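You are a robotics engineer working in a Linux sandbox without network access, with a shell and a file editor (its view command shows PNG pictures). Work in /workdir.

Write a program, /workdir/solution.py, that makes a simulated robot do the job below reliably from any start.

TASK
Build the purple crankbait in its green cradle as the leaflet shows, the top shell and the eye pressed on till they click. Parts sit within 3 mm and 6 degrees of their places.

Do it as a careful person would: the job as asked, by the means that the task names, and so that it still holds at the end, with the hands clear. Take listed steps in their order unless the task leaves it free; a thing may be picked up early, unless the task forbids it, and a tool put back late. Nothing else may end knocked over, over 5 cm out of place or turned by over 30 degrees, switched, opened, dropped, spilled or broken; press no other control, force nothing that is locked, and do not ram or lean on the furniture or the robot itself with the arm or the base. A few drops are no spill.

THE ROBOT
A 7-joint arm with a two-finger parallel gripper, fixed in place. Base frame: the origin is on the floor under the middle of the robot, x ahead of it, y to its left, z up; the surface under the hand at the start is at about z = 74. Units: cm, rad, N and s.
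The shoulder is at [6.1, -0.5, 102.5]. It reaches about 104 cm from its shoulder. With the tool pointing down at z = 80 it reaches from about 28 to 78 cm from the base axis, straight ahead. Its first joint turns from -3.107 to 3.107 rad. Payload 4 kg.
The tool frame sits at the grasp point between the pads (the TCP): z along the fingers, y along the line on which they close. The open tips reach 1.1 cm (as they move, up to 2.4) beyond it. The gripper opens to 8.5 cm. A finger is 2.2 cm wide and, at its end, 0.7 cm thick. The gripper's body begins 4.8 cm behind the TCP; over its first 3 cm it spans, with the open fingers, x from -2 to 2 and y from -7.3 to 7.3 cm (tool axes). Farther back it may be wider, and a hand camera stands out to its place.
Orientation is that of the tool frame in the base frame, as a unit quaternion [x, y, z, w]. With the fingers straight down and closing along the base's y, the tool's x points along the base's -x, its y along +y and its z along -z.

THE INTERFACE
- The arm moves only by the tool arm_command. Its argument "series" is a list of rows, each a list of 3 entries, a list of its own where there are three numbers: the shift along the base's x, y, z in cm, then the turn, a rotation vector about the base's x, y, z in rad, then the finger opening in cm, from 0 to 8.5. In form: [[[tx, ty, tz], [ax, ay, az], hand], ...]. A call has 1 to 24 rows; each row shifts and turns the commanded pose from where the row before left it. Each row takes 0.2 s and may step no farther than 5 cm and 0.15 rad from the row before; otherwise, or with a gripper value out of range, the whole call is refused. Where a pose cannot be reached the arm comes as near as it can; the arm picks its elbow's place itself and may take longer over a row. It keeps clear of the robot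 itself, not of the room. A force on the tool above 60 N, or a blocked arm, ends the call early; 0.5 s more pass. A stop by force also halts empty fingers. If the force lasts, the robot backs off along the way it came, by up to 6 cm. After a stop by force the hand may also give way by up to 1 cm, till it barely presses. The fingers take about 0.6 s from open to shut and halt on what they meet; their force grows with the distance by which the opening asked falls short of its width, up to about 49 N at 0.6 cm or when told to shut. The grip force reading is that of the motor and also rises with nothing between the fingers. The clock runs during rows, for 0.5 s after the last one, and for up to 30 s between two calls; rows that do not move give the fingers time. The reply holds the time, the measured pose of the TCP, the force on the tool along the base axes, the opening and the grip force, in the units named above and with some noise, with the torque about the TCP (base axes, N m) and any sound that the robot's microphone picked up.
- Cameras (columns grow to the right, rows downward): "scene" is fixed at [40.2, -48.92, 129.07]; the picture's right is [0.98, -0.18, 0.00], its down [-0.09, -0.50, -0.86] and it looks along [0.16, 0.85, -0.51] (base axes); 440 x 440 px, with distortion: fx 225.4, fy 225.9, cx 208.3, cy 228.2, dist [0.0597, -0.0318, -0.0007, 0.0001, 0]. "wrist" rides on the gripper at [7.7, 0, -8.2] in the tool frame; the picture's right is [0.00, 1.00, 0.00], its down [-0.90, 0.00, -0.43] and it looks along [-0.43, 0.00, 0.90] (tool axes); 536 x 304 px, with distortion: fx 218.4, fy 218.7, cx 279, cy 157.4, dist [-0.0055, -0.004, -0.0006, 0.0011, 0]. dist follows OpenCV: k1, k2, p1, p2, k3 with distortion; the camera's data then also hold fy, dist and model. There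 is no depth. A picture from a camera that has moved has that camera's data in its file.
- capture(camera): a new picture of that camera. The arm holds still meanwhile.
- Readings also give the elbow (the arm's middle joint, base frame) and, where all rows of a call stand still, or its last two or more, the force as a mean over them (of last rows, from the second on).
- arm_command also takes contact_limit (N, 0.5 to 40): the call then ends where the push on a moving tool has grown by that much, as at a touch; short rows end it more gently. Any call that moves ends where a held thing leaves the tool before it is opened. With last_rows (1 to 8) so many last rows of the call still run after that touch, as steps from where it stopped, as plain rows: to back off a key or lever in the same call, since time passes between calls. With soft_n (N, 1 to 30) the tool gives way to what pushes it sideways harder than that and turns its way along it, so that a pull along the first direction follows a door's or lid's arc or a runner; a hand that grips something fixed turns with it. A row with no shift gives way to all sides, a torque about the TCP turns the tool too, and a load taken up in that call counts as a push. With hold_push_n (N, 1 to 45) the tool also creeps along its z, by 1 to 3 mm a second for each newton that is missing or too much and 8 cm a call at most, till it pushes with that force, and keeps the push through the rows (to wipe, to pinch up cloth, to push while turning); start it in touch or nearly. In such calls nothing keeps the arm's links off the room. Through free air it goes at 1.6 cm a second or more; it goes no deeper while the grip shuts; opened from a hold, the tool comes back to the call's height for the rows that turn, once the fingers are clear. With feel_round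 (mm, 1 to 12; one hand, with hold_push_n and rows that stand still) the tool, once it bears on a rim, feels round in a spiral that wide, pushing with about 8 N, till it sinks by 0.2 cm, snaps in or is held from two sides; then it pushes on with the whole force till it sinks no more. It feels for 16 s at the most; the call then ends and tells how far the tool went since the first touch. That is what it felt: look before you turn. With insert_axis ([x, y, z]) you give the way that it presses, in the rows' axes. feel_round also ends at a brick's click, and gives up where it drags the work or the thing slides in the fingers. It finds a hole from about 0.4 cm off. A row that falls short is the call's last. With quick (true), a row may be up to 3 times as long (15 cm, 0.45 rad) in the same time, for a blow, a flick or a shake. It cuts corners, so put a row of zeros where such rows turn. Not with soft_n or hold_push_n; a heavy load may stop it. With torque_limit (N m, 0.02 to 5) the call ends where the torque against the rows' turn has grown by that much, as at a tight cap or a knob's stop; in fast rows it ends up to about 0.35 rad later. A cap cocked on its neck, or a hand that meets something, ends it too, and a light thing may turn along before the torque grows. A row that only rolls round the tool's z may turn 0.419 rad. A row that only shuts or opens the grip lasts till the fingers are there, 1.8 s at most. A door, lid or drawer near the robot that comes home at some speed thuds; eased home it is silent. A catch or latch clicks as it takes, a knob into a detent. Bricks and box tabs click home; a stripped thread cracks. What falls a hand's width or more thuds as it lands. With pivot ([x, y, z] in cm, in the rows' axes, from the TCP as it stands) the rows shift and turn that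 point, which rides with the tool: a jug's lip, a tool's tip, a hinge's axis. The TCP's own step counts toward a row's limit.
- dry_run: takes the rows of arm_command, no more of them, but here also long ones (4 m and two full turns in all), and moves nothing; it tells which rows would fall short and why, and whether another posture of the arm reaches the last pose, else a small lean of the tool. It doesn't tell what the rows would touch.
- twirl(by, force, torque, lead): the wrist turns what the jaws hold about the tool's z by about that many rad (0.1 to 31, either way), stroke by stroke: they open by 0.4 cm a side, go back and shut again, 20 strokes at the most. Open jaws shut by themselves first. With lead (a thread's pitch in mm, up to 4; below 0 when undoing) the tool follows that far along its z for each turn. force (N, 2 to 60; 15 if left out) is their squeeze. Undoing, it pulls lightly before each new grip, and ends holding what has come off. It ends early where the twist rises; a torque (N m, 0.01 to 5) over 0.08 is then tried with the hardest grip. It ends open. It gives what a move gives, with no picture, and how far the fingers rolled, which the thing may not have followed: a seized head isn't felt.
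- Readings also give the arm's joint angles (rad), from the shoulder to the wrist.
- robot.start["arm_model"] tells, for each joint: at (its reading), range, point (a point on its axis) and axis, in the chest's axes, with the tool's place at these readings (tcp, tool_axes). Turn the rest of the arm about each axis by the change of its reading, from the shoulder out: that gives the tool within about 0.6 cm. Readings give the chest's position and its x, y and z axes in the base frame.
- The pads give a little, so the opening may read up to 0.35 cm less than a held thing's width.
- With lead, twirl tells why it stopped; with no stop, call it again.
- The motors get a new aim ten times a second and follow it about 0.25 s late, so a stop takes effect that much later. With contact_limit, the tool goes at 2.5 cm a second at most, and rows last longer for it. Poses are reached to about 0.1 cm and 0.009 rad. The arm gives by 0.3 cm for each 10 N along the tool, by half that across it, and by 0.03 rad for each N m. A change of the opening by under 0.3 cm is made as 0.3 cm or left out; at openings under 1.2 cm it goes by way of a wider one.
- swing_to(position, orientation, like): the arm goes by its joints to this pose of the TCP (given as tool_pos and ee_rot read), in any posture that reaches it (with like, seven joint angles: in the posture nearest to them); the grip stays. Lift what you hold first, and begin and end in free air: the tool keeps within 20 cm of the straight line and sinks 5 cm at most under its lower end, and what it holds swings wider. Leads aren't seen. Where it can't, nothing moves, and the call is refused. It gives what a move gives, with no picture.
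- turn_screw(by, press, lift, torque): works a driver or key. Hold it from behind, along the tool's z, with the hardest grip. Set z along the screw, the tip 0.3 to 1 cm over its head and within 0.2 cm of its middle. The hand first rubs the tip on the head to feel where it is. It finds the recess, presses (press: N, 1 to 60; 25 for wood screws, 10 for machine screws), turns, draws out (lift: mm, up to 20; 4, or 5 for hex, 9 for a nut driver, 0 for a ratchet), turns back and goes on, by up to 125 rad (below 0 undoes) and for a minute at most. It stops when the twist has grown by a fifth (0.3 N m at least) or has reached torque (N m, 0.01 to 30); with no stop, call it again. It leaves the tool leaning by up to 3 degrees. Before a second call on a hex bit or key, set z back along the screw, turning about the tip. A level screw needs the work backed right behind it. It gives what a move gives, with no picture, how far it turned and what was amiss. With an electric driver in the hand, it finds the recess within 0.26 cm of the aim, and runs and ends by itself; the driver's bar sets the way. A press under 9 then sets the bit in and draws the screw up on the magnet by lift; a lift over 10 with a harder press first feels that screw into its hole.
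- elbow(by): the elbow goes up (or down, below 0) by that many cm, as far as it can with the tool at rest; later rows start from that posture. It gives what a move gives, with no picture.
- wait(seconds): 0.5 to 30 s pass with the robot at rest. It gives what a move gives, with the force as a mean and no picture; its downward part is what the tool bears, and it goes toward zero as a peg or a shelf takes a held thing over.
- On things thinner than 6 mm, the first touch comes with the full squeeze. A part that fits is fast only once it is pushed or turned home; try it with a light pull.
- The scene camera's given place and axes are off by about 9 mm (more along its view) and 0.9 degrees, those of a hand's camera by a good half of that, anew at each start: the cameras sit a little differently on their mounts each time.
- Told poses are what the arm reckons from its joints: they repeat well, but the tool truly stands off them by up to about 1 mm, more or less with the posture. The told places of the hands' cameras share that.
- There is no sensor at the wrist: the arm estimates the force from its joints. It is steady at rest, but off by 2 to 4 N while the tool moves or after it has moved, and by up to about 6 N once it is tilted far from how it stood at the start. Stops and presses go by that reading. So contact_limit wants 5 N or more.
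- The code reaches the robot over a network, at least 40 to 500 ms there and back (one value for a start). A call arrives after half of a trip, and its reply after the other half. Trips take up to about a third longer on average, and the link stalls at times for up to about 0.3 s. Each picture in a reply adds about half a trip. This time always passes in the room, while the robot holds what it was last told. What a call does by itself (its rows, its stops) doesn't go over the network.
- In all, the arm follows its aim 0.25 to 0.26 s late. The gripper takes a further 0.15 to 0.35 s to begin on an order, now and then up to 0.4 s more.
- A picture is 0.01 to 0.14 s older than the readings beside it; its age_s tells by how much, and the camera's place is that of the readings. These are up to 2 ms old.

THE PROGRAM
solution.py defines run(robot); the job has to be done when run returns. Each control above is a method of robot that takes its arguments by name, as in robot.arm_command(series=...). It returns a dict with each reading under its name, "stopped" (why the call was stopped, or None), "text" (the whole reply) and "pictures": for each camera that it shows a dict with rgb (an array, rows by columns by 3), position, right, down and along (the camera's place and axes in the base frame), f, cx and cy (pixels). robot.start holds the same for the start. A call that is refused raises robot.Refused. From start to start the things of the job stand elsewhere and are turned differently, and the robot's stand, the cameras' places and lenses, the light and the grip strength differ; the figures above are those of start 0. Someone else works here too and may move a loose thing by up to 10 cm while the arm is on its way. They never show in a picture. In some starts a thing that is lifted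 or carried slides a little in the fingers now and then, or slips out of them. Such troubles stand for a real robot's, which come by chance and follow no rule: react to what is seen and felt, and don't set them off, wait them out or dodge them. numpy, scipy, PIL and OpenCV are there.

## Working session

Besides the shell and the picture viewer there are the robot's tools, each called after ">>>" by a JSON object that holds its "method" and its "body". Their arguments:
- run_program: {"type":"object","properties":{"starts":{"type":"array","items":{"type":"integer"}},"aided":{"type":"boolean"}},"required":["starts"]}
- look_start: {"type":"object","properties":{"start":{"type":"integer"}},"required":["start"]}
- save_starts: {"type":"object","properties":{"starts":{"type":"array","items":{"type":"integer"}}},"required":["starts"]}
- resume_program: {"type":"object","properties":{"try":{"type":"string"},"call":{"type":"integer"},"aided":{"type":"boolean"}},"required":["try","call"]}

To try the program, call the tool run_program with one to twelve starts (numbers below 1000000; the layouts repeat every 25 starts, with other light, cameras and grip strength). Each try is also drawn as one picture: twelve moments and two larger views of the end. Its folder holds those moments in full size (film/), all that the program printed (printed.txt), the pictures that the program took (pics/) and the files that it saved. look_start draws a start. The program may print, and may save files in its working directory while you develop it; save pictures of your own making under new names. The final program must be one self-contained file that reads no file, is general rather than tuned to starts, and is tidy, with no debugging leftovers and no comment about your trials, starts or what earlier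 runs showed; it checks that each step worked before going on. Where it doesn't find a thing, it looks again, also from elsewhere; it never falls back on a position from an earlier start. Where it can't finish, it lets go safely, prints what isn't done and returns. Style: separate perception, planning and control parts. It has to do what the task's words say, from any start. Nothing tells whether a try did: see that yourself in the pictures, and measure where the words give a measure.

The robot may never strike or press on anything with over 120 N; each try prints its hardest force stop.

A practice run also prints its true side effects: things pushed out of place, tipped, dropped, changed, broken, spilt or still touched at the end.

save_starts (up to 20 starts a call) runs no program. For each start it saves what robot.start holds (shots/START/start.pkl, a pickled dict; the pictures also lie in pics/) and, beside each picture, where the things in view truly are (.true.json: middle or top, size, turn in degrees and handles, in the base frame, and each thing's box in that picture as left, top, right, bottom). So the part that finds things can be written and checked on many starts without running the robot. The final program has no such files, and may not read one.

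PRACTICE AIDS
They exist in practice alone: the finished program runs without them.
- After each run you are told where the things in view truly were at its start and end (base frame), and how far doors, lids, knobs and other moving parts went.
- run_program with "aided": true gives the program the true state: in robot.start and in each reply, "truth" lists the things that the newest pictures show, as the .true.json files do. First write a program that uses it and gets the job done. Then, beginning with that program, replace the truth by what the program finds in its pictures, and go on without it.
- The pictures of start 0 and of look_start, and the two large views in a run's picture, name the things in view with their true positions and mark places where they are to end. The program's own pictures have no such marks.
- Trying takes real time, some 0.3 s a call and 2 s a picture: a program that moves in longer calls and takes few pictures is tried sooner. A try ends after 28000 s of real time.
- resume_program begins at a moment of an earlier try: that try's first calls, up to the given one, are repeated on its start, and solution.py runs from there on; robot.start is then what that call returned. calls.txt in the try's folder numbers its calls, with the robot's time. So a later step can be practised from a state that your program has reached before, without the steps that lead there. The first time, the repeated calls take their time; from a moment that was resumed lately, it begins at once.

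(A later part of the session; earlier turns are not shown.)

```bash
cd /workdir; cat src/30_vision.py src/35_search.py
```

```text
# ======================================================================================
# Perception
# ======================================================================================

CHANNELS = {"light": (0.3, 0.55, 0.15), "pale": (0.1, 0.4, 0.5), "purple": (0, -1, 1),
            "yellow": (0.5, 0.5, -1), "red": (1, -1, 0), "lime": (-0.5, 1.5, -1)}


def told_camera(picture):
    u, _, vt = np.linalg.svd(np.array([picture[k] for k in ("right", "down", "along")], float).T)
    return Pose(picture["position"], u @ vt)


class View:
    """A picture with its camera; the hand camera is placed by the tool's pose and its mount."""

    def __init__(self, picture, white, tool=None, mount=None, gap=WIDE_OPEN):
        self.rgb = np.asarray(picture["rgb"], np.float32)[..., :3] / np.float32(white)
        self.camera = told_camera(picture) if tool is None else tool * mount
        self.focal = np.array([picture["f"], picture.get("fy", picture["f"])], float)
        self.centre = np.array([picture["cx"], picture["cy"]], float)
        self.distortion = np.array(picture.get("dist", np.zeros(5)), float)
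        self.tool, self.gap = tool, gap
        self._channels = {}
        self.clear = np.ones(self.rgb.shape[:2], np.uint8)
        if tool is not None:
            for body in finger_bodies(gap):
                self.hide(tool(body))

    def hide(self, cloud, margin=2):
        """Leaves the picture of a convex body out of all later measurements."""
        hull = cv2.convexHull(np.round(self.project(cloud)).clip(-5000, 5000).astype(np.int32))
        cv2.fillConvexPoly(self.clear, hull, 0)
        cv2.polylines(self.clear, [hull], True, 0, 2 * margin - 1)

    def project(self, points, camera=None):
        camera = camera or self.camera
        local = (np.asarray(points, float) - camera.p) @ camera.R
        depth = np.maximum(local[..., 2], 0.05)
        x, y = local[..., 0] / depth, local[..., 1] / depth
        k1, k2, p1, p2 = self.distortion[:4]
        r = np.minimum(x * x + y * y, 2.5)
        near_x, near_y = np.clip(x, -2, 2), np.clip(y, -2, 2)
        radial = 1 + k1 * r + k2 * r * r
        bent = np.stack([x * radial + 2 * p1 * near_x * near_y + p2 * (r + 2 * near_x ** 2),
                         y * radial + 2 * p2 * near_x * near_y + p1 * (r + 2 * near_y ** 2)], -1)
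        return bent * self.focal + self.centre

    def channel(self, name):
        if name not in self._channels:
            self._channels[name] = self.rgb @ np.float32(CHANNELS[name])
        return self._channels[name]

    def shows(self, pixels):
        """Which pixels lie in the picture and are not hidden."""
        height, width = self.clear.shape
        u, v = np.moveaxis(np.round(np.clip(pixels, -9, 9999)).astype(int), -1, 0)
        inside = (u > 0) & (u < width - 1) & (v > 0) & (v < height - 1)
        return inside & (self.clear[v.clip(0, height - 1), u.clip(0, width - 1)] > 0)


def sample(image, pixels):
    pixels = np.clip(pixels, -99, 9999).astype(np.float32)
    return cv2.remap(image, pixels[..., 0], pixels[..., 1], cv2.INTER_LINEAR, borderMode=cv2.BORDER_REPLICATE)


class EdgeMatches:
    """Where a view shows the edges of a shape, searched across each edge within a reach in pixels."""

    STEP = 0.5
    LEAST_CONTRAST = 5.0

    def __init__(self, view, edges, pose, reach, masked=True):
        eye = pose.inverse()(view.camera.p)
        found = [self._search(view, edge, pose, eye, reach, masked) for edge in edges]
        self.points, self.normals, self.pixels, self.weights = (np.concatenate(part) for part in zip(*found))
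        self.view = view

    def _search(self, view, edge, pose, eye, reach, masked):
        points, tangents, to_dark = edge.seen_from(eye)
        pixels = view.project(pose(points))
        along = unit(view.project(pose(points + 0.02 * tangents)) - pixels)
        normals = np.c_[-along[:, 1], along[:, 0]]
        normals *= np.sign(np.sum(normals * (view.project(pose(points + 0.02 * to_dark)) - pixels), 1))[:, None]
        if masked:
            shown = view.shows(pixels + 1.5 * normals) & view.shows(pixels - 1.5 * normals)
            points, pixels, along, normals = points[shown], pixels[shown], along[shown], normals[shown]
        if not len(points):
            return points, normals, pixels, np.zeros(0)
        offsets = np.arange(-reach - 2, reach + 2.01, self.STEP)
        line = pixels[:, None] + offsets[None, :, None] * normals[:, None]
        image = view.channel(edge.channel)
        profile = sum(sample(image, line + k * along[:, None]) for k in (-1, 0, 1)) / 3
        contrast = self._drop(profile)[:, 1:-1]
        # A lens blurs light, not picture values: brightness edges are located with the gamma undone.
        drop = self._drop(profile ** 2.2 if edge.channel in ("light", "pale") else profile)
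        before, here, after, offsets = drop[:, :-2], drop[:, 1:-1], drop[:, 2:], offsets[3:-3]
        peaks = (here >= before) & (here > after) & (contrast > self.LEAST_CONTRAST)
        if masked:
            peaks &= view.shows(line)[:, 3:-3]
        merit = peaks * np.sqrt(np.maximum(contrast, 0)) * np.exp(-0.5 * (offsets / reach) ** 2)
        pick = np.arange(len(points)), merit.argmax(1)
        a, b, c = before[pick], here[pick], after[pick]
        shift = offsets[pick[1]] + self.STEP * np.clip(0.5 * (a - c) / np.minimum(a - 2 * b + c, -1e-3), -1, 1)
        weights = peaks[pick] * np.clip(contrast[pick] / 20, 0, 1)
        return points, normals, pixels + shift[:, None] * normals, weights

    @staticmethod
    def _drop(profile):
        return (profile[:, :-4] + profile[:, 1:-3] - profile[:, 3:-1] - profile[:, 4:]) / 1.5

    def misses(self, pose, camera=None):
        """How far, in pixels, each edge point of the shape at a pose is from its match."""
        return np.sum((self.view.project(pose(self.points), camera) - self.pixels) * self.normals, axis=1)


EDGE_NOISE = 0.6


def robust_solve(misses, weights, start, spread, tolerance):
    """The numbers, expected within a spread round zero, that best remove the misses."""
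    x, spread = np.array(start, float), np.array(spread, float)
    free = np.flatnonzero(spread > 0)
    base = misses(x)
    slopes = np.array([(misses(x + 1e-4 * np.eye(len(x))[k]) - base) / 1e-4 for k in free]).T
    step = np.zeros(len(free))
    for _ in range(5):
        trust = weights / (1 + ((base + slopes @ step) / tolerance) ** 2) ** 2 / EDGE_NOISE ** 2
        normal = slopes.T @ (slopes * trust[:, None]) + np.diag(spread[free] ** -2.0)
        step = -np.linalg.solve(normal, slopes.T @ (trust * base) + x[free] / spread[free] ** 2)
    x[free] += step
    return x


class Fit:
    """A measured pose, the number of edge points in view and the share of them that agree."""

    def __init__(self, pose, matches):
        self.pose = pose
        agree = np.concatenate([(abs(m.misses(pose)) < 1.0) & (m.weights > 0) for m in matches])
        self.count = len(agree)
        self.share = float(agree.mean()) if len(agree) else 0.0

    def good(self, share=0.6, count=40):
        return self.share >= share and self.count >= count


def narrowing(reach):
    reaches = [reach]
    while reaches[-1] > 2:
        reaches.append(max(2, round(reaches[-1] * 0.65)))
    return reaches + [2]


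def fit_pose(views, edges, guess, spread, reach=6):
    """Moves a shape from a guess, within a spread for each of its six freedoms, onto its edges."""
    x = np.zeros(6)
    for r in narrowing(reach):
        matches = [EdgeMatches(view, edges, guess.nudged(x), r) for view in views]
        weights = np.concatenate([m.weights for m in matches])
        if np.count_nonzero(weights) < 4:
            break

        def misses(step):
            pose = guess.nudged(step)
            return np.concatenate([m.misses(pose) for m in matches])

        x = robust_solve(misses, weights, x, spread, 0.6 * r)
    return Fit(guess.nudged(x), matches)


def calibrate_mount(views, mount, cradle):
    """How the hand camera truly sits, from views of the cradle and of the fingers in them."""
    edges = CRADLE_EDGES + HOLLOW_EDGES
    x = np.zeros(12)
    spread = [0.6] * 3 + [0.015] * 3 + [2, 2, 0.3, 0.004, 0.004, 0.1]
    for reach in (14, 10, 7, 5, 3, 2, 2):
        matches = [EdgeMatches(view, edges, cradle.nudged(x[6:]), reach) for view in views]
        fingers = [EdgeMatches(view, finger_edges(view.gap), view.tool, reach, masked=False) for view in views]

        def misses(values):
            on_tool, pose = mount.nudged(values[:6]), cradle.nudged(values[6:])
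            return np.concatenate([m.misses(pose, m.view.tool * on_tool) for m in matches]
                                  + [m.misses(m.view.tool, m.view.tool * on_tool) for m in fingers])

        x = robust_solve(misses, np.concatenate([m.weights for m in matches + fingers]), x, spread, 0.6 * reach)
        for view in views:
            view.camera = view.tool * mount.nudged(x[:6])
    return mount.nudged(x[:6]), Fit(cradle.nudged(x[6:]), matches)


def white_point(picture):
    """The colour cast of a picture, taken from its grey table and scaled to a standard brightness."""
    rgb = cv2.blur(np.asarray(picture["rgb"], np.float32)[..., :3], (5, 5))[::3, ::3].reshape(-1, 3)
    logs = np.log(rgb[(rgb.min(1) > 40) & (rgb.max(1) < 250)])
    if len(logs) < 100:
        return np.ones(3)
    tints, cast = logs - logs.mean(1, keepdims=True), np.zeros(3)
    for radius in (0.2, 0.12, 0.08, 0.06):
        weights = np.exp(-np.sum((tints - cast) ** 2, axis=1) / radius ** 2) + 1e-12
        cast = weights @ tints / weights.sum()
    return np.exp(cast + weights @ logs.mean(1) / weights.sum()) / 110


def ramp(value, low, high):
    return np.clip((value - low) / (high - low), 0, 1)


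def likeness(rgb, colour):
    """From 0 to 1, how much pixels look like a colour."""
    r, g, b = np.moveaxis(np.log(rgb + 8), -1, 0)
    if colour == "green":
        return ramp(g - r, 0.07, 0.17) * ramp(g - b, 0.02, 0.1)
    if colour == "wood":
        return ramp(r - b, 0.18, 0.35) * ramp(r - g, 0.04, 0.1) * ramp(r - g, 0.6, 0.45)
    if colour == "purple":
        return ramp(b - g, 0.2, 0.4) * ramp(r - g, 0.0, 0.1)
    if colour == "lime":
        return ramp(g - b, 0.4, 0.65) * ramp(r - g, 0.18, 0.11) * ramp(r - g, -0.25, -0.15)
    if colour == "red":
        return ramp(r - g, 0.35, 0.6) * ramp(abs(g - b), 0.3, 0.2)
    if colour == "brass":
        return ramp(g - b, 0.38, 0.56) * ramp(r - g, 0.08, 0.15) * ramp(r - g, 0.45, 0.35)
    if colour == "black":
        return ramp(r, np.log(110), np.log(75))
    grey = ramp(abs(r - b - 0.05), 0.32, 0.2) * ramp(abs(g - r), 0.16, 0.08)
    if colour == "table":
        return ramp(abs(g - np.log(110)), 0.55, 0.45) * grey
    if colour == "lead":
        return ramp(g, np.log(150), np.log(110)) * grey
    if colour == "steel":
        return ramp(g, np.log(60), np.log(100)) * grey
    return ramp(g, np.log(85), np.log(175)) * grey


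class PlanView:
    """A view redrawn as seen from straight above, true at one height."""

    def __init__(self, view, centre, radius, z, cell):
        self.origin, self.z, self.cell = np.asarray(centre)[:2] - radius, z, cell
        steps = np.arange(0, 2 * radius, cell)
        xs, ys = np.meshgrid(self.origin[0] + steps, self.origin[1] + steps)
        pixels = view.project(np.dstack([xs, ys, np.full(xs.shape, z)]))
        self.rgb, self.shown = sample(view.rgb, pixels), view.shows(pixels)

    def matches(self, pattern, count=3, turns=60):
        """The best separate (score, level pose) pairs for a pattern.

        A pattern is a list of (colour, outline, cut-out or None, weight): the score is the
        weighted sum of the colour's mean likeness in these areas.
        """
        radius = max(np.linalg.norm(outline, axis=1).max() for _, outline, _, _ in pattern)
        half = int(radius / self.cell) + 2
        maps = {colour: ((likeness(self.rgb, colour) - 0.4) * self.shown).astype(np.float32)
                for colour, *_ in pattern}
        best, best_yaw = np.full(self.shown.shape, -9.0), np.zeros(self.shown.shape)
        for yaw in np.arange(turns) * 2 * np.pi / turns:
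            score = sum(cv2.filter2D(image, -1, self._kernel(pattern, colour, yaw, half),
                                     borderType=cv2.BORDER_CONSTANT) for colour, image in maps.items())
            best_yaw[score > best] = yaw
            best = np.maximum(best, score)
        found = []
        for _ in range(count):
            row, column = np.unravel_index(best.argmax(), best.shape)
            x, y = self.origin + self.cell * np.array([column, row])
            found.append((best[row, column], Pose.level(x, y, self.z, best_yaw[row, column])))
            cv2.circle(best, (int(column), int(row)), int(0.6 * half), -9.0, -1)
        return found

    def _kernel(self, pattern, wanted, yaw, half):
        kernel = np.zeros((2 * half + 1, 2 * half + 1), np.float32)
        for colour, outline, cut_out, weight in pattern:
            if colour != wanted:
                continue
            area = np.zeros_like(kernel)
            for corners, value in ((outline, 1.0), (cut_out, 0.0)):
                if corners is not None:
                    cells = np.asarray(corners) @ turn(Z * yaw)[:2, :2].T / self.cell + half
                    cv2.fillPoly(area, [np.round(cells * 16).astype(np.int32)], value, cv2.LINE_8, 4)
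            kernel += weight * area / max(area.sum(), 1)
        return kernel


class Thing:
    """What it takes to find one kind of thing: a plan pattern at a height, and edges to fit."""

    def __init__(self, name, pattern, pattern_z, frame_z, edges, spread, turns=(0, np.pi), cell=0.3):
        self.name, self.pattern, self.edges, self.spread = name, pattern, edges, spread
        self.pattern_z, self.frame_z, self.turns, self.cell = pattern_z, frame_z, turns, cell

    def guesses(self, view, centre, radius, count=3):
        plan = PlanView(view, centre, radius, TABLE + self.pattern_z, self.cell)
        return [(score, pose.shifted(Z * (self.frame_z - self.pattern_z)))
                for score, pose in plan.matches(self.pattern, count) if score > 0.25]

    def candidates(self, view, centre, radius):
        """Fits near the likely places within a radius of a centre, the best first."""
        fits = [max((self.fit([view], pose * Pose.level(0, 0, 0, extra), 1.0) for extra in self.turns),
                    key=lambda fit: fit.share) for _, pose in self.guesses(view, centre, radius)]
        return sorted(fits, key=lambda fit: -fit.share * min(fit.count, 120))

    def fit(self, views, guess, reach=0.5, spread=None):
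        """Fits the edges, which may lie up to a reach in cm off the guess."""
        pixels = reach * views[-1].focal[0] / views[-1].camera.distance(guess)
        return fit_pose(views, self.edges, guess, spread or self.spread, int(np.clip(pixels, 3, 14)))


STANDING = [2, 2, 0.15, 0.003, 0.003, 0.15]
LYING = [2, 2, 1.0, 0.15, 0.15, 0.15]
CRADLE = Thing("cradle",
               [("green", CRADLE_PLATE, CRADLE_LABEL, 1.0), ("green", CRADLE_LABEL, None, -0.2),
                ("green", rectangle(0, 0, 30, 18), CRADLE_PLATE, -0.8)],
               BOARD_TOP, 0, CRADLE_EDGES + HOLLOW_EDGES, STANDING, cell=0.5)
BOARD = Thing("fittings board",
              [("wood", BOARD_PLATE, BOARD_LABEL, 1.0), ("wood", BOARD_LABEL, None, -0.2),
               ("wood", rectangle(0, 0, 25, 27), BOARD_PLATE, -0.8)],
              BOARD_TOP, 0, BOARD_EDGES, STANDING, np.arange(4) * np.pi / 2, cell=0.5)
OPEN_SHELL = Thing("open shell",
                   [("white", shell_outline(), None, 2.0), ("white", shell_outline(1.12, 1.4), shell_outline(), -1.2)]
                   + [("white", rectangle(x, y, 1.8, 0.9), None, -0.22) for x, y in BALLAST_POCKETS]
                   + [("white", rectangle(x, y, 0.9, 0.9), None, -0.12) for x, y in BALL_POCKETS],
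                   3.0, 3.0, OPEN_SHELL_EDGES, LYING)
TOP_SHELL = Thing("top shell",
                  [("purple", shell_outline(), None, 1.0), ("purple", shell_outline(1.2, 1.6), shell_outline(), -1.0)],
                  2.4, 1.6, TOP_SHELL_EDGES, LYING)
```

```bash
cd /workdir; cat src/37_parts.py src/40_kin.py src/45_plan.py dev/old_parts.py
```

```text
def placed(points, origins, axes):
    """Points of a shape at many poses at once."""
    return origins[:, None] + points @ np.swapaxes(axes, -1, -2)


def slopes(view):
    """How the logarithm of the colour changes along the columns and the rows of a view."""
    if not hasattr(view, "_slopes"):
        logs = np.log(cv2.GaussianBlur(view.rgb, (0, 0), 0.8) + 15)
        view._slopes = np.gradient(logs, axis=(1, 0))
    return view._slopes


class Feature(Silhouette):
    """A convex piece of a fitting: it has a colour inside and a contour that stands out from any ground.

    It counts where the way to the camera has an upward part within a range.
    """

    def __init__(self, cloud, colour, channel, weight, bright=True, seen=(-1, 1)):
        super().__init__(cloud, channel, bright, np.clip(0.09 * np.ptp(cloud, axis=0).max(), 0.1, 0.25))
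        self.colour, self.weight, self.seen = colour, weight, seen
        some = cloud[np.linspace(0, len(cloud) - 1, 16).astype(int)]
        self.core = cloud.mean(0) + 0.7 * (some - cloud.mean(0))

    def coloured(self, view, origins, axes):
        pixels = view.project(placed(self.core, origins, axes))
        share = likeness(sample(view.rgb, pixels), self.colour).mean(1)
        return np.minimum(1.5 * share, 0.7 + 0.3 * share), view.shows(pixels).all(1)

    def outlined(self, view, origins, axes, typical):
        eye = typical.inverse()(view.camera.p)
        if not self.seen[0] <= unit(eye)[2] <= self.seen[1]:
            return 0
        points, tangents, to_dark = self.seen_from(eye)
        here = view.project(typical(points))
        along = unit(view.project(typical(points + 0.02 * tangents)) - here)
        normals = np.c_[-along[:, 1], along[:, 0]]
        normals *= np.sign(np.sum(normals * (view.project(typical(points + 0.02 * to_dark)) - here), 1))[:, None]
        pixels = view.project(placed(points, origins, axes))
        du, dv = (sample(image, pixels) for image in slopes(view))
        across, lengthwise = (du * d[:, :1] + dv * d[:, 1:] for d in (normals, along))
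        if self.channel == "any":
            across, lengthwise = (np.sqrt(np.mean(d ** 2, -1) + 4 * np.var(d, -1)) for d in (across, lengthwise))
        else:
            across, lengthwise = -across @ CHANNELS[self.channel], abs(lengthwise @ CHANNELS[self.channel])
        return np.mean((across - lengthwise) / (np.hypot(across, lengthwise) + 0.05), 1)


class Look:
    def __init__(self, features, rests):
        self.features, self.colour = features, features[0].colour
        self.cloud = np.vstack([feature.cloud for feature in features])
        self.rests = [np.array([turn(Z * yaw * DEG) @ turn(lean * DEG) for yaw in yaws]) for lean, yaws in rests]

    def scores(self, views, origins, axes, typical):
        """From 0 to 1, how well views show the part at each of many poses, all turned much like a typical one."""
        total, seen = 0, 0
        for view in views:
            main, *others = self.features
            colour, shown = main.coloured(view, origins, axes)
            shape = main.weight * main.outlined(view, origins, axes, typical)
            shape += sum(f.weight * f.outlined(view, origins, axes, typical) * (0.3 + 0.7 * f.coloured(view, origins, axes)[0]) for f in others)
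            total, seen = total + shown * colour * (0.15 + shape), seen + shown
        return total / np.maximum(seen, 0.6 * len(views))


ROUND = range(0, 360, 15)
LOOKS = dict(
    ballast=Look([Feature(BALLAST_BODY, "lead", "any", 1.0)], [(0 * Y, ROUND[:12]), (90 * Y, [0])]),
    ball=Look([Feature(BALL_BODY, "steel", "any", 0.6), Feature(0.6 * BALL_BODY, "steel", "light", 0.5)], [(0 * Y, [0])]),
    swivel=Look([Feature(SWIVEL_BARREL, "brass", "yellow", 0.55), Feature(SWIVEL_SHANK, "steel", "any", 0.2),
                 Feature(SWIVEL_RING, "steel", "any", 0.25)], [(0 * Y, ROUND)]),
    lip=Look([Feature(LIP_BLADE, "lime", "lime", 0.7), Feature(LIP_TAB, "lime", "lime", 0.3)],
             [(roll * X, ROUND) for roll in (0, 90, 45, -45)]),
    eye=Look([Feature(EYE_HEAD, "red", "red", 0.6), Feature(EYE_PEG, "steel", "any", 0.3, seen=(-1, 0.5)),
              Feature(EYE_PUPIL, "black", "red", 0.3, False, (0.3, 1))],
             [(0 * Y, [0]), (49 * Y, ROUND), (90 * Y, ROUND), (180 * Y, [0])]))


def refine(look, views, guess, spread, rounds=9):
    """The best (score, pose) near a guess; spread: shifts along and turns about the base's axes."""
    rng, spread = np.random.default_rng(0), np.array(spread, float)
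    mean, scatter = np.zeros(6), np.eye(6)
    for _ in range(rounds):
        steps = np.vstack([mean, rng.multivariate_normal(mean, scatter, 150)])
        origins, axes = guess.p + (steps * spread)[:, :3], turn((steps * spread)[:, 3:]) @ guess.R
        scores = look.scores(views, origins, axes, Pose(origins[0], axes[0]))
        best = np.argsort(0.004 * np.sum(steps ** 2, axis=1) - scores)[:15]
        mean, scatter = steps[best].mean(0), 0.3 * scatter + 0.7 * np.cov(steps[best].T)
    return scores[0], Pose(origins[0], axes[0])


def search(look, views, ground, count=4):
    """The best separate (score, pose) pairs of a part resting on any of many points."""
    rough = []
    for rest in look.rests:
        origins = ground - Z * (look.cloud @ rest[0].T)[:, 2].min()
        pixels = [view.project(origins)[:, None] for view in views]
        origins = origins[np.any([likeness(sample(view.rgb, p), look.colour)[:, 0] > 0.2 for view, p in zip(views, pixels)], 0)] if look.colour != "red" else origins
        if not len(origins):
            continue
        middle = origins.mean(0)
        scores = np.array([look.scores(views, origins, axes, Pose(middle, axes)) for axes in rest])
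        for _ in range(count):
            r, k = np.unravel_index(scores.argmax(), scores.shape)
            rough.append((scores[r, k], Pose(origins[k], rest[r])))
            scores[:, np.linalg.norm(origins - origins[k], axis=1) < 1.5] = -1
    rough = sorted(rough, key=lambda found: -found[0])[:count + len(look.rests)]
    return sorted((refine(look, views, pose, [0.2, 0.2, 0.15, 0.15, 0.15, 0.2]) for score, pose in rough if score > 0.1),
                  key=lambda found: -found[0])


# ======================================================================================
# Planning
# ======================================================================================

class Kinematics:
    """The arm's model: what it reaches, and with which joint angles when its elbow is up."""

    def __init__(self, start):
        model = start["arm_model"]
        chest = Pose(start["chest position"], np.array(start["chest axes"]).T)
        self.at, self.limits = np.array(model["at"]), np.array(model["range"])
        self.points, self.axes = chest(model["point"]), unit(np.array(model["axis"]) @ chest.R.T)
        self.tool = chest * Pose(model["tcp"], np.array(model["tool_axes"]).T)
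        self.shoulder = np.r_[self.points[0, :2], self.points[1, 2]]
        self.upper, self.fore = np.linalg.norm(self.points[[3, 5]] - self.points[[1, 3]], axis=1)
        self.hand = np.linalg.norm(self.tool.p - self.points[5])

    def azimuth(self, point):
        return heading(point - self.shoulder)

    def radius(self, point):
        return np.linalg.norm((point - self.shoulder)[:2])

    def place(self, azimuth, radius, z):
        return np.r_[(self.shoulder + radius * direction(azimuth))[:2], z]

    def stretch(self, pose):
        """How far the wrist is from the shoulder."""
        return np.linalg.norm(pose.p - self.hand * pose.R[:, 2] - self.shoulder)

    def spare_reach(self, pose):
        return self.upper + self.fore - self.stretch(pose)

    def polar(self, pose):
        """Azimuth, radius, height, lean (two numbers) and twist, the last three from the arm's plane."""
        azimuth = self.azimuth(pose.p)
        axes = turn(-Z * azimuth) @ pose.R
        lean = unit(np.cross(-Z, axes[:, 2])) * np.arccos(np.clip(-axes[2, 2], -1, 1))
        return np.r_[azimuth, self.radius(pose.p), pose.p[2], lean[:2], heading(turn(-lean) @ axes[:, 0])]

    def from_polar(self, values):
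        return Pose(self.place(*values[:3]), turn(Z * values[0]) @ turn([*values[3:5], 0]) @ hand_axes(values[5]))

    def twist(self, pose):
        return self.polar(pose)[5]

    def forward(self, angles):
        pose = self.tool
        for k in reversed(range(len(angles))):
            R = turn(self.axes[k] * (angles[k] - self.at[k]))
            pose = Pose(self.points[k] - R @ self.points[k], R) * pose
        return pose

    def posture(self, pose):
        """Joint angles for a pose with the elbow as upright as the joints' ranges allow, or None."""
        wrist = pose.p - self.hand * pose.R[:, 2]
        angles = np.array([self.azimuth(wrist), 0.7, 0, 1.2, 0, 1.1, self.twist(pose)])
        for swivel in np.arange(0, 1.3, 0.2) * -np.sign(angles[6]):
            angles[2] = swivel
            angles = self._solve(angles, pose, [0, 1, 3, 4, 5, 6])
            if angles is None:
                return None
            if np.all((angles > self.limits[:, 0] + 0.15) & (angles < self.limits[:, 1] - 0.15)):
                return angles
        return None

    def _solve(self, angles, pose, free):
        for _ in range(30):
            error = pose.step_to(self.forward(angles))
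            if abs(error).max() < 1e-3:
                return angles
            slopes = np.array([(pose.step_to(self.forward(angles + 1e-5 * np.eye(7)[k])) - error) / 1e-5
                               for k in free]).T
            step = -np.linalg.lstsq(slopes, error, rcond=None)[0]
            angles[free] += step * min(1, 0.3 / abs(step).max())
        return None


def grip_pose(tips, width, yaw=0.0, pitch=0.0, roll=0.0):
    """The tool's pose in a thing's frame, the lowest corner of its fingertips level with a point."""
    axes = hand_axes(yaw, pitch, roll)
    sag = FINGER_HALF_WIDTH * abs(axes[2, 0]) + width / 2 * abs(axes[2, 1])
    return Pose(tips + sag * Z - tip_reach(width) * axes[:, 2], axes)


class Planner:
    SPARE_REACH = 0.8
    LEAST_STRETCH = 33
    HOVER = 3.5

    def __init__(self, kinematics):
        self.kinematics = kinematics

    def reaches(self, tool):
        spare = min(self.kinematics.spare_reach(tool.shifted(z * Z)) for z in (0, self.HOVER))
        return spare > self.SPARE_REACH and self.kinematics.stretch(tool) > self.LEAST_STRETCH

    def strain(self, tool):
        return (abs(self.kinematics.twist(tool)) / np.pi) ** 3 if self.reaches(tool) else np.inf

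    def fitting_grip(self, kind, pose, seats):
        options = []
        for yaw in ((np.pi,) if kind is LIP else (0, np.pi)):
            for pitch in np.arange(-30, 31, 2) * DEG:
                grip = grip_pose(kind.tips - 0.7 * abs(np.sin(pitch)) * Z, kind.width, yaw, pitch)
                for k, seat in enumerate(seats):
                    options.append((self.strain(pose * grip) + self.strain(seat * grip) + 10 * abs(pitch), grip, k))
        cost, grip, k = min(options, key=lambda option: option[0])
        if not np.isfinite(cost):
            raise Trouble(f"the {kind.name} is out of reach")
        return grip, k

    def shell_grips(self, pose, tip_z, seat=None, neighbour=None):
        """(grip, width, span) for a shell, the best first: upright ones that also reach a seat, else any."""
        if seat is None:
            leans = [(s, p, r) for s in range(-35, 36, 7) for p in range(-25, 51, 5) for r in (-6, -3, 0, 3, 6)]
        else:
            leans = [(0, p, 0) for p in range(-6, 7, 2)]
        options = []
        for x in (-2.8, -1.8, -3.8, -0.6, -4.8, 0.6):
            width = 2 * half_width(np.clip(-2.2, x - 1, x + 1))
            for skew, pitch, roll in np.array(leans) * DEG:
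                span = width / np.cos(skew) + 2 * FINGER_HALF_WIDTH * abs(np.tan(skew))
                for yaw in (skew, skew + np.pi):
                    grip = grip_pose(np.array([x, 0, tip_z]), width, yaw, pitch, roll)
                    if not self.reaches(pose * grip):
                        continue
                    cost = self.strain(pose * grip) + (0 if seat is None else self.strain(seat * grip))
                    cost += 0.3 * (x + 2.6) ** 2 + 5 * pitch ** 2 + abs(pitch) + 15 * skew ** 2 + 200 * roll ** 2
                    if neighbour is not None:
                        corners = box((-1.1, 0, 1.1), np.outer((-1, 1), (span / 2 + 0.3, span / 2 + 1.2)).ravel(), (tip_reach(width),))
                        xs, ys, _ = (neighbour.inverse() * pose * grip)(corners).T
                        cost += 10 * np.any((abs(xs) < 8.6) & (abs(ys) < half_width(xs.clip(-8.3, 8.3)) + 0.1))
                    if np.isfinite(cost):
                        options.append((cost, x, grip, width, span))
        best = {}
        for _, x, *option in sorted(options, key=lambda option: option[0]):
            best.setdefault(x, option)
        return list(best.values())
class Kind:
    """How one kind of fitting is gripped: its width, and the fingertips' place in its frame."""

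    def __init__(self, name, width, tips, depth):
        self.name, self.width, self.tips, self.depth = name, width, np.array(tips, float), depth


BALLAST = Kind("ballast", 1.1, (0, 0, -0.3), 0.55)
BALL = Kind("rattle ball", 1.2, (0, 0, -0.35), 0.6)
SWIVEL = Kind("swivel", 0.9, (0, 0, -0.25), 0.45)
LIP = Kind("diving lip", 0.3, (3.9, 0, 0.0), 0.6)
EYE = Kind("eye", 1.3, (0, 0, -0.1), 0.6)
Q = np.pi / 2
FITTINGS = (
    [(BALLAST, Pose.level(x, 5, 2.65, Q), Pose.level(*p, 0)) for x, p in zip((-6, -1), BALLAST_POCKETS)]
    + [(BALL, Pose.level(x, -7.2, 2.5, Q), Pose.level(*p, 0)) for x, p in zip((-6, -1, 4), BALL_POCKETS)]
    + [(SWIVEL, Pose.level(x, -2.6, 2.55, Q), Pose.level(*p[:2], 0, p[2])) for x, p in zip((-6, -1, 4), SWIVEL_POCKETS)]
    + [(LIP, Pose.level(5.5, 3, 3.2, Q), LIP_SLOT * Pose((0.12, 0, 0)))])
EYE_FITTING = (EYE, Pose.level(8, -5, 2.4, Q), Pose((*EYE_HOLE, SHELL_DEPTH)))
```

```bash
cd /workdir; cat src/60_arm.py src/65_eyes.py dev/wrap.py dev/mk.sh
```

```text
# ======================================================================================
# Control
# ======================================================================================

class Trouble(Exception):
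    """A step did not work out."""


class Dropped(Trouble):
    """The held part has left the fingers."""


class Arm:
    """Moves the tool, keeping track of the commanded pose from which rows count."""

    ROWS_PER_CALL = 24
    SAFE_Z = TABLE + 13

    def __init__(self, robot):
        self.robot = robot
        self.kinematics = Kinematics(robot.start)
        self.opening = WIDE_OPEN
        self.held_width = None
        self.clicks = 0
        self._read(robot.start)
        self.aim = self.pose

    def _read(self, reply):
        self.pose = Pose(reply["tool_pos"], Rotation.from_quat(reply["ee_rot"]).as_matrix())
        self.force = np.array(reply["contact_force"], float)
        self.gap, self.squeeze = reply["finger_gap"], reply["gripper_force"]
        self.joints = np.array(reply["joint angles"], float)
        self.stopped = reply["stopped"]
        self.clicks += any(line.startswith("heard") and ("snap" in line or "click" in line)
                           for line in reply["text"].splitlines())

    def _check_grip(self):
        if self.held_width is None:
            return
        if self.gap < self.opening + 0.4 * (self.held_width - self.opening) or "left the tool" in str(self.stopped):
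            self.held_width = None
            raise Dropped("the part slipped out of the fingers")

    def follow(self, poses, **options):
        """Runs through poses, one for each row. False if a call ended early."""
        for first in range(0, len(poses), self.ROWS_PER_CALL):
            rows, aim = [], self.aim
            for pose in poses[first:first + self.ROWS_PER_CALL]:
                rows.append([(pose.p - aim.p).tolist(), turn_vector(pose.R @ aim.R.T).tolist(), float(self.opening)])
                aim = pose
            self._read(self.robot.arm_command(series=rows, **options))
            self.aim = self.pose if self.stopped else aim
            self._check_grip()
            if self.stopped:
                return False
        return True

    def line(self, target, step):
        between = self.aim.step_to(target)
        count = int(max(np.linalg.norm(between[:3]) / step, np.linalg.norm(between[3:]) / 0.14)) + 1
        return [self.aim.nudged(between * (k + 1) / count) for k in range(count)]

    def _through_air(self, poses):
        """Follows poses on which nothing should be met, and checks the arrival."""
        target = poses[-1]
        if not self.follow(poses):
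            raise Trouble(f"a move was stopped: {self.stopped}")
        if self.pose.distance(target) > 0.4:
            self.follow([target] * 3)
        if self.pose.distance(target) > 0.6 or self.pose.angle(target) > 0.05:
            self.aim = self.pose
            raise Trouble("the arm fell short of a pose")
        self.aim = self.aim.nudged(0.25 * self.aim.step_to(self.pose))

    def move(self, target, step=2.5):
        """A straight move through free air."""
        self._through_air(self.line(target, step))

    def rise(self, z):
        """Goes up to a height, nearer to the shoulder if the reach requires it."""
        if self.pose.p[2] < z - 0.3:
            self.move(self.within_reach(self.aim.shifted(Z * (z - self.aim.p[2]))))

    def within_reach(self, pose):
        inward = -direction(self.kinematics.azimuth(pose.p))
        for _ in range(200):
            if self.kinematics.spare_reach(pose) > 0.5:
                break
            pose = pose.shifted(0.2 * inward)
        return pose

    def travel(self, target, step=3.5):
        """Goes round the shoulder to a pose, turning the wrist the way that its range allows."""
        start, end = self.kinematics.polar(self.aim), self.kinematics.polar(target)
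        start[5] = self.joints[6] + wrap(start[5] - self.joints[6])
        if abs(end[5]) > 2.95 and end[5] * start[5] < 0:
            end[5] -= np.sign(end[5]) * 2 * np.pi
        end[0] = start[0] + wrap(end[0] - start[0])
        for count in range(2, 200):
            speeds = np.minimum(np.minimum(np.arange(count), np.arange(count)[::-1]) + 1, 3)
            poses = [self.within_reach(self.kinematics.from_polar(start + (end - start) * share))
                     for share in np.cumsum(speeds)[:-1] / speeds.sum()] + [target]
            if all(a.distance(b) < step and a.angle(b) < 0.14 for a, b in zip([self.aim] + poses, poses)):
                break
        self._through_air(poses)

    def swing(self, target):
        """Goes to a high pose by the joints, ending with the elbow up; by rows if that is refused."""
        angles = self.kinematics.posture(target)
        if angles is not None:
            try:
                self._read(self.robot.swing_to(position=target.p.tolist(), like=angles.tolist(),
                                               orientation=Rotation.from_matrix(target.R).as_quat().tolist()))
                self.aim = self.pose
            except self.robot.Refused:
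                pass
        if self.pose.distance(target) > 0.5 or self.pose.angle(target) > 0.05:
            self.travel(target)

    def settle(self, target, tolerance=0.035, tries=5):
        """Aims at a nearby pose again until the fingertips stand within a tolerance of it, seen from above."""
        self.move(target, 1.0)
        tips = Z * tip_reach(self.gap)
        for _ in range(tries):
            if np.linalg.norm((self.pose(tips) - target(tips))[:2]) < tolerance:
                return
            self._through_air([target.shifted(0.15 * Z), target])

    def touch(self, target, limit=6.0, step=0.15):
        """Moves slowly toward a pose. True if something was met on the way."""
        return not self.follow(self.line(target, step), contact_limit=limit)

    def set_fingers(self, opening):
        self.opening = float(np.clip(opening, 0, WIDE_OPEN))
        self.follow([self.aim] * 3)

    def grip(self, width):
        """Shuts the fingers on a thing of a known width."""
        self.set_fingers(width - 0.25 - 0.15 * width)
        if abs(self.gap - width) > 0.09 + 0.11 * width:
            raise Trouble(f"the fingers shut to {self.gap:.2f} cm on a part {width:.2f} cm wide")
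        self.held_width = self.gap

    def release(self, by):
        self.held_width = None
        self.set_fingers(self.gap + by)

    def press(self, most=52.0):
        """Pushes down harder and harder from a touch. True if it clicked."""
        start, clicks, rest = self.aim, self.clicks, self.force[2]
        for _ in range(20):
            if not self.follow([self.aim.shifted(-0.2 * Z)]) or self.clicks > clicks or self.force[2] - rest > most:
                break
        self.follow(self.line(start.shifted(0.5 * Z), 0.8))
        return self.clicks > clicks


class Eyes:
    """Takes the hand camera to where it sees things, and finds them."""

    def __init__(self, robot, arm):
        self.robot, self.arm, self.kinematics = robot, arm, arm.kinematics
        self.mount = self.white = None

    def look(self):
        picture = self.robot.capture(camera="wrist")["pictures"]["wrist"]
        if self.mount is None:
            self.mount, self.white = self.arm.pose.inverse() * told_camera(picture), white_point(picture)
        return View(picture, self.white, self.arm.pose, self.mount, self.arm.gap)

    def overview(self, azimuth, radius):
        """A view of the table from high up."""
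        self.arm.rise(self.arm.SAFE_Z)
        if self.arm.held_width is None and self.arm.opening < WIDE_OPEN:
            self.arm.set_fingers(WIDE_OPEN)
        place = self.kinematics.place(azimuth, np.clip(radius - 9, 40, 64), TABLE + 27)
        self.arm.swing(Pose(place, hand_axes(azimuth, 33 * DEG)))
        return self.look()

    def find(self, thing, near, within=40):
        """Searches from high up, first near a point, and takes what two views agree on."""
        azimuth, radius = self.kinematics.azimuth(near), self.kinematics.radius(near)
        for aside, outward in [(0, 0), (0.3, 10), (-0.3, 10), (0, -15), (0.7, 0), (-0.7, 0), (1.2, 0), (-1.2, 0)]:
            view = self.overview(azimuth + aside, radius + outward)
            centre = self.kinematics.place(azimuth + aside, radius + outward, TABLE)
            for fit in thing.candidates(view, centre, within):
                print('   cand', thing.name, show(fit.pose), round(fit.share, 2), fit.count)
                if fit.good(0.55):
                    second = self.overview(self.kinematics.azimuth(fit.pose.p) - 0.12, self.kinematics.radius(fit.pose.p))
                    fit = thing.fit([view, second], fit.pose)
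                    print('   both', show(fit.pose), round(fit.share, 2), fit.count)
                    if fit.good():
                        return fit.pose
        raise Trouble(f"the {thing.name} was not found")

    def calibrate(self, cradle):
        azimuth = self.kinematics.azimuth(cradle.p)
        over = self.kinematics.place(azimuth, self.kinematics.radius(cradle.p) - 2, self.arm.SAFE_Z)
        side = direction(azimuth + np.pi / 2)
        views = [self.look()]
        for shift, twist, pitch in [(-11, 0, 25), (11, 0, 25), (0, 0, 0), (0, 120, 0), (0, -120, 0)]:
            self.arm.swing(Pose(over + shift * side, hand_axes(azimuth + twist * DEG, pitch * DEG)))
            views.append(self.look())
        self.mount, fit = calibrate_mount(views, self.mount, cradle)
        return fit




import pickle as _pickle, traceback as _tb
np.set_printoptions(suppress=True, precision=3, linewidth=170)
def show(p): return '%s y%.2f p%.2f r%.2f'%(np.round(p.p,3),p.yaw/DEG,np.arcsin(p.R[2,0])/DEG,np.arcsin(p.R[2,1])/DEG)
class _Spy:
    def __init__(s, robot):
        s._r=robot; s.start=robot.start; s.Refused=robot.Refused; s.caps=[]; s.last=robot.start; s.n=0; s.log=open('log.txt','w'); s.truth=robot.start.get('truth')
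    def __getattr__(s, name):
        f=getattr(s._r,name)
        def g(**kw):
            try: r=f(**kw)
            except s._r.Refused as e:
                s.log.write(f'   REFUSED {name} {e}\n'); print('REFUSED',name,e); raise
            s.n+=1
            if name=='capture':
                p=dict(r['pictures'][kw['camera']]); p['rgb']=cv2.imencode('.png',np.asarray(p['rgb']))[1]
                s.truth=r.get('truth')
                s.caps.append(dict(n=s.n,cam=kw['camera'],pic=p,truth=r.get('truth'),read={k:v for k,v in s.last.items() if k not in('pictures','truth','text')}))
                s.log.write(f'{s.n} capture #{len(s.caps)-1}\n')
            elif 'tool_pos' in r:
                s.last=r
                known=('time_s','tool_pos','ee_rot','contact_force','moment','finger_gap','gripper_force','joint','elbow','chest')
                extra=[l for l in r['text'].split('\n') if not l.startswith(known)]
                o={k:v for k,v in kw.items() if k not in('series','like','position','orientation')}
                if 'series' in kw: o['d']=np.round(np.sum([x[0] for x in kw['series']],0),2).tolist(); o['g']=round(kw['series'][-1][2],2)
                s.log.write(f"{s.n} {name[:5]} t{r['time_s']} {o} p{r['tool_pos']} F{r['contact_force']} gap {r['finger_gap']}/{r['gripper_force']} q3 {r['joint angles'][2]} q7 {r['joint angles'][6]} {' | '.join(x[:130] for x in extra)}\n")
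            s.log.flush()
            return r
        return g
_run=run
def run(robot):
    global print, SPY
    SPY=spy=_Spy(robot)
    import builtins
    def print(*a):
        t=' '.join(str(x) for x in a); spy.log.write('>> '+t+'\n')
        if not QUIET: builtins.print(f'[{spy.n}]',t)
    try: _run(spy)
    except Exception: builtins.print(_tb.format_exc()); spy.log.write('>> CRASH '+_tb.format_exc())
    finally: _pickle.dump(spy.caps,open('caps.pkl','wb')); spy.log.close()
QUIET=False
def note(**kw): SPY.caps[-1].update({k:(('pose',v.p,v.R) if isinstance(v,Pose) else v) for k,v in kw.items()})
#!/bin/bash
cd /workdir; cat src/*.py $1 dev/wrap.py > solution.py; [ -z "$2" ] && echo "QUIET=True" >> solution.py; python -c "import ast;ast.parse(open('solution.py').read())"
```

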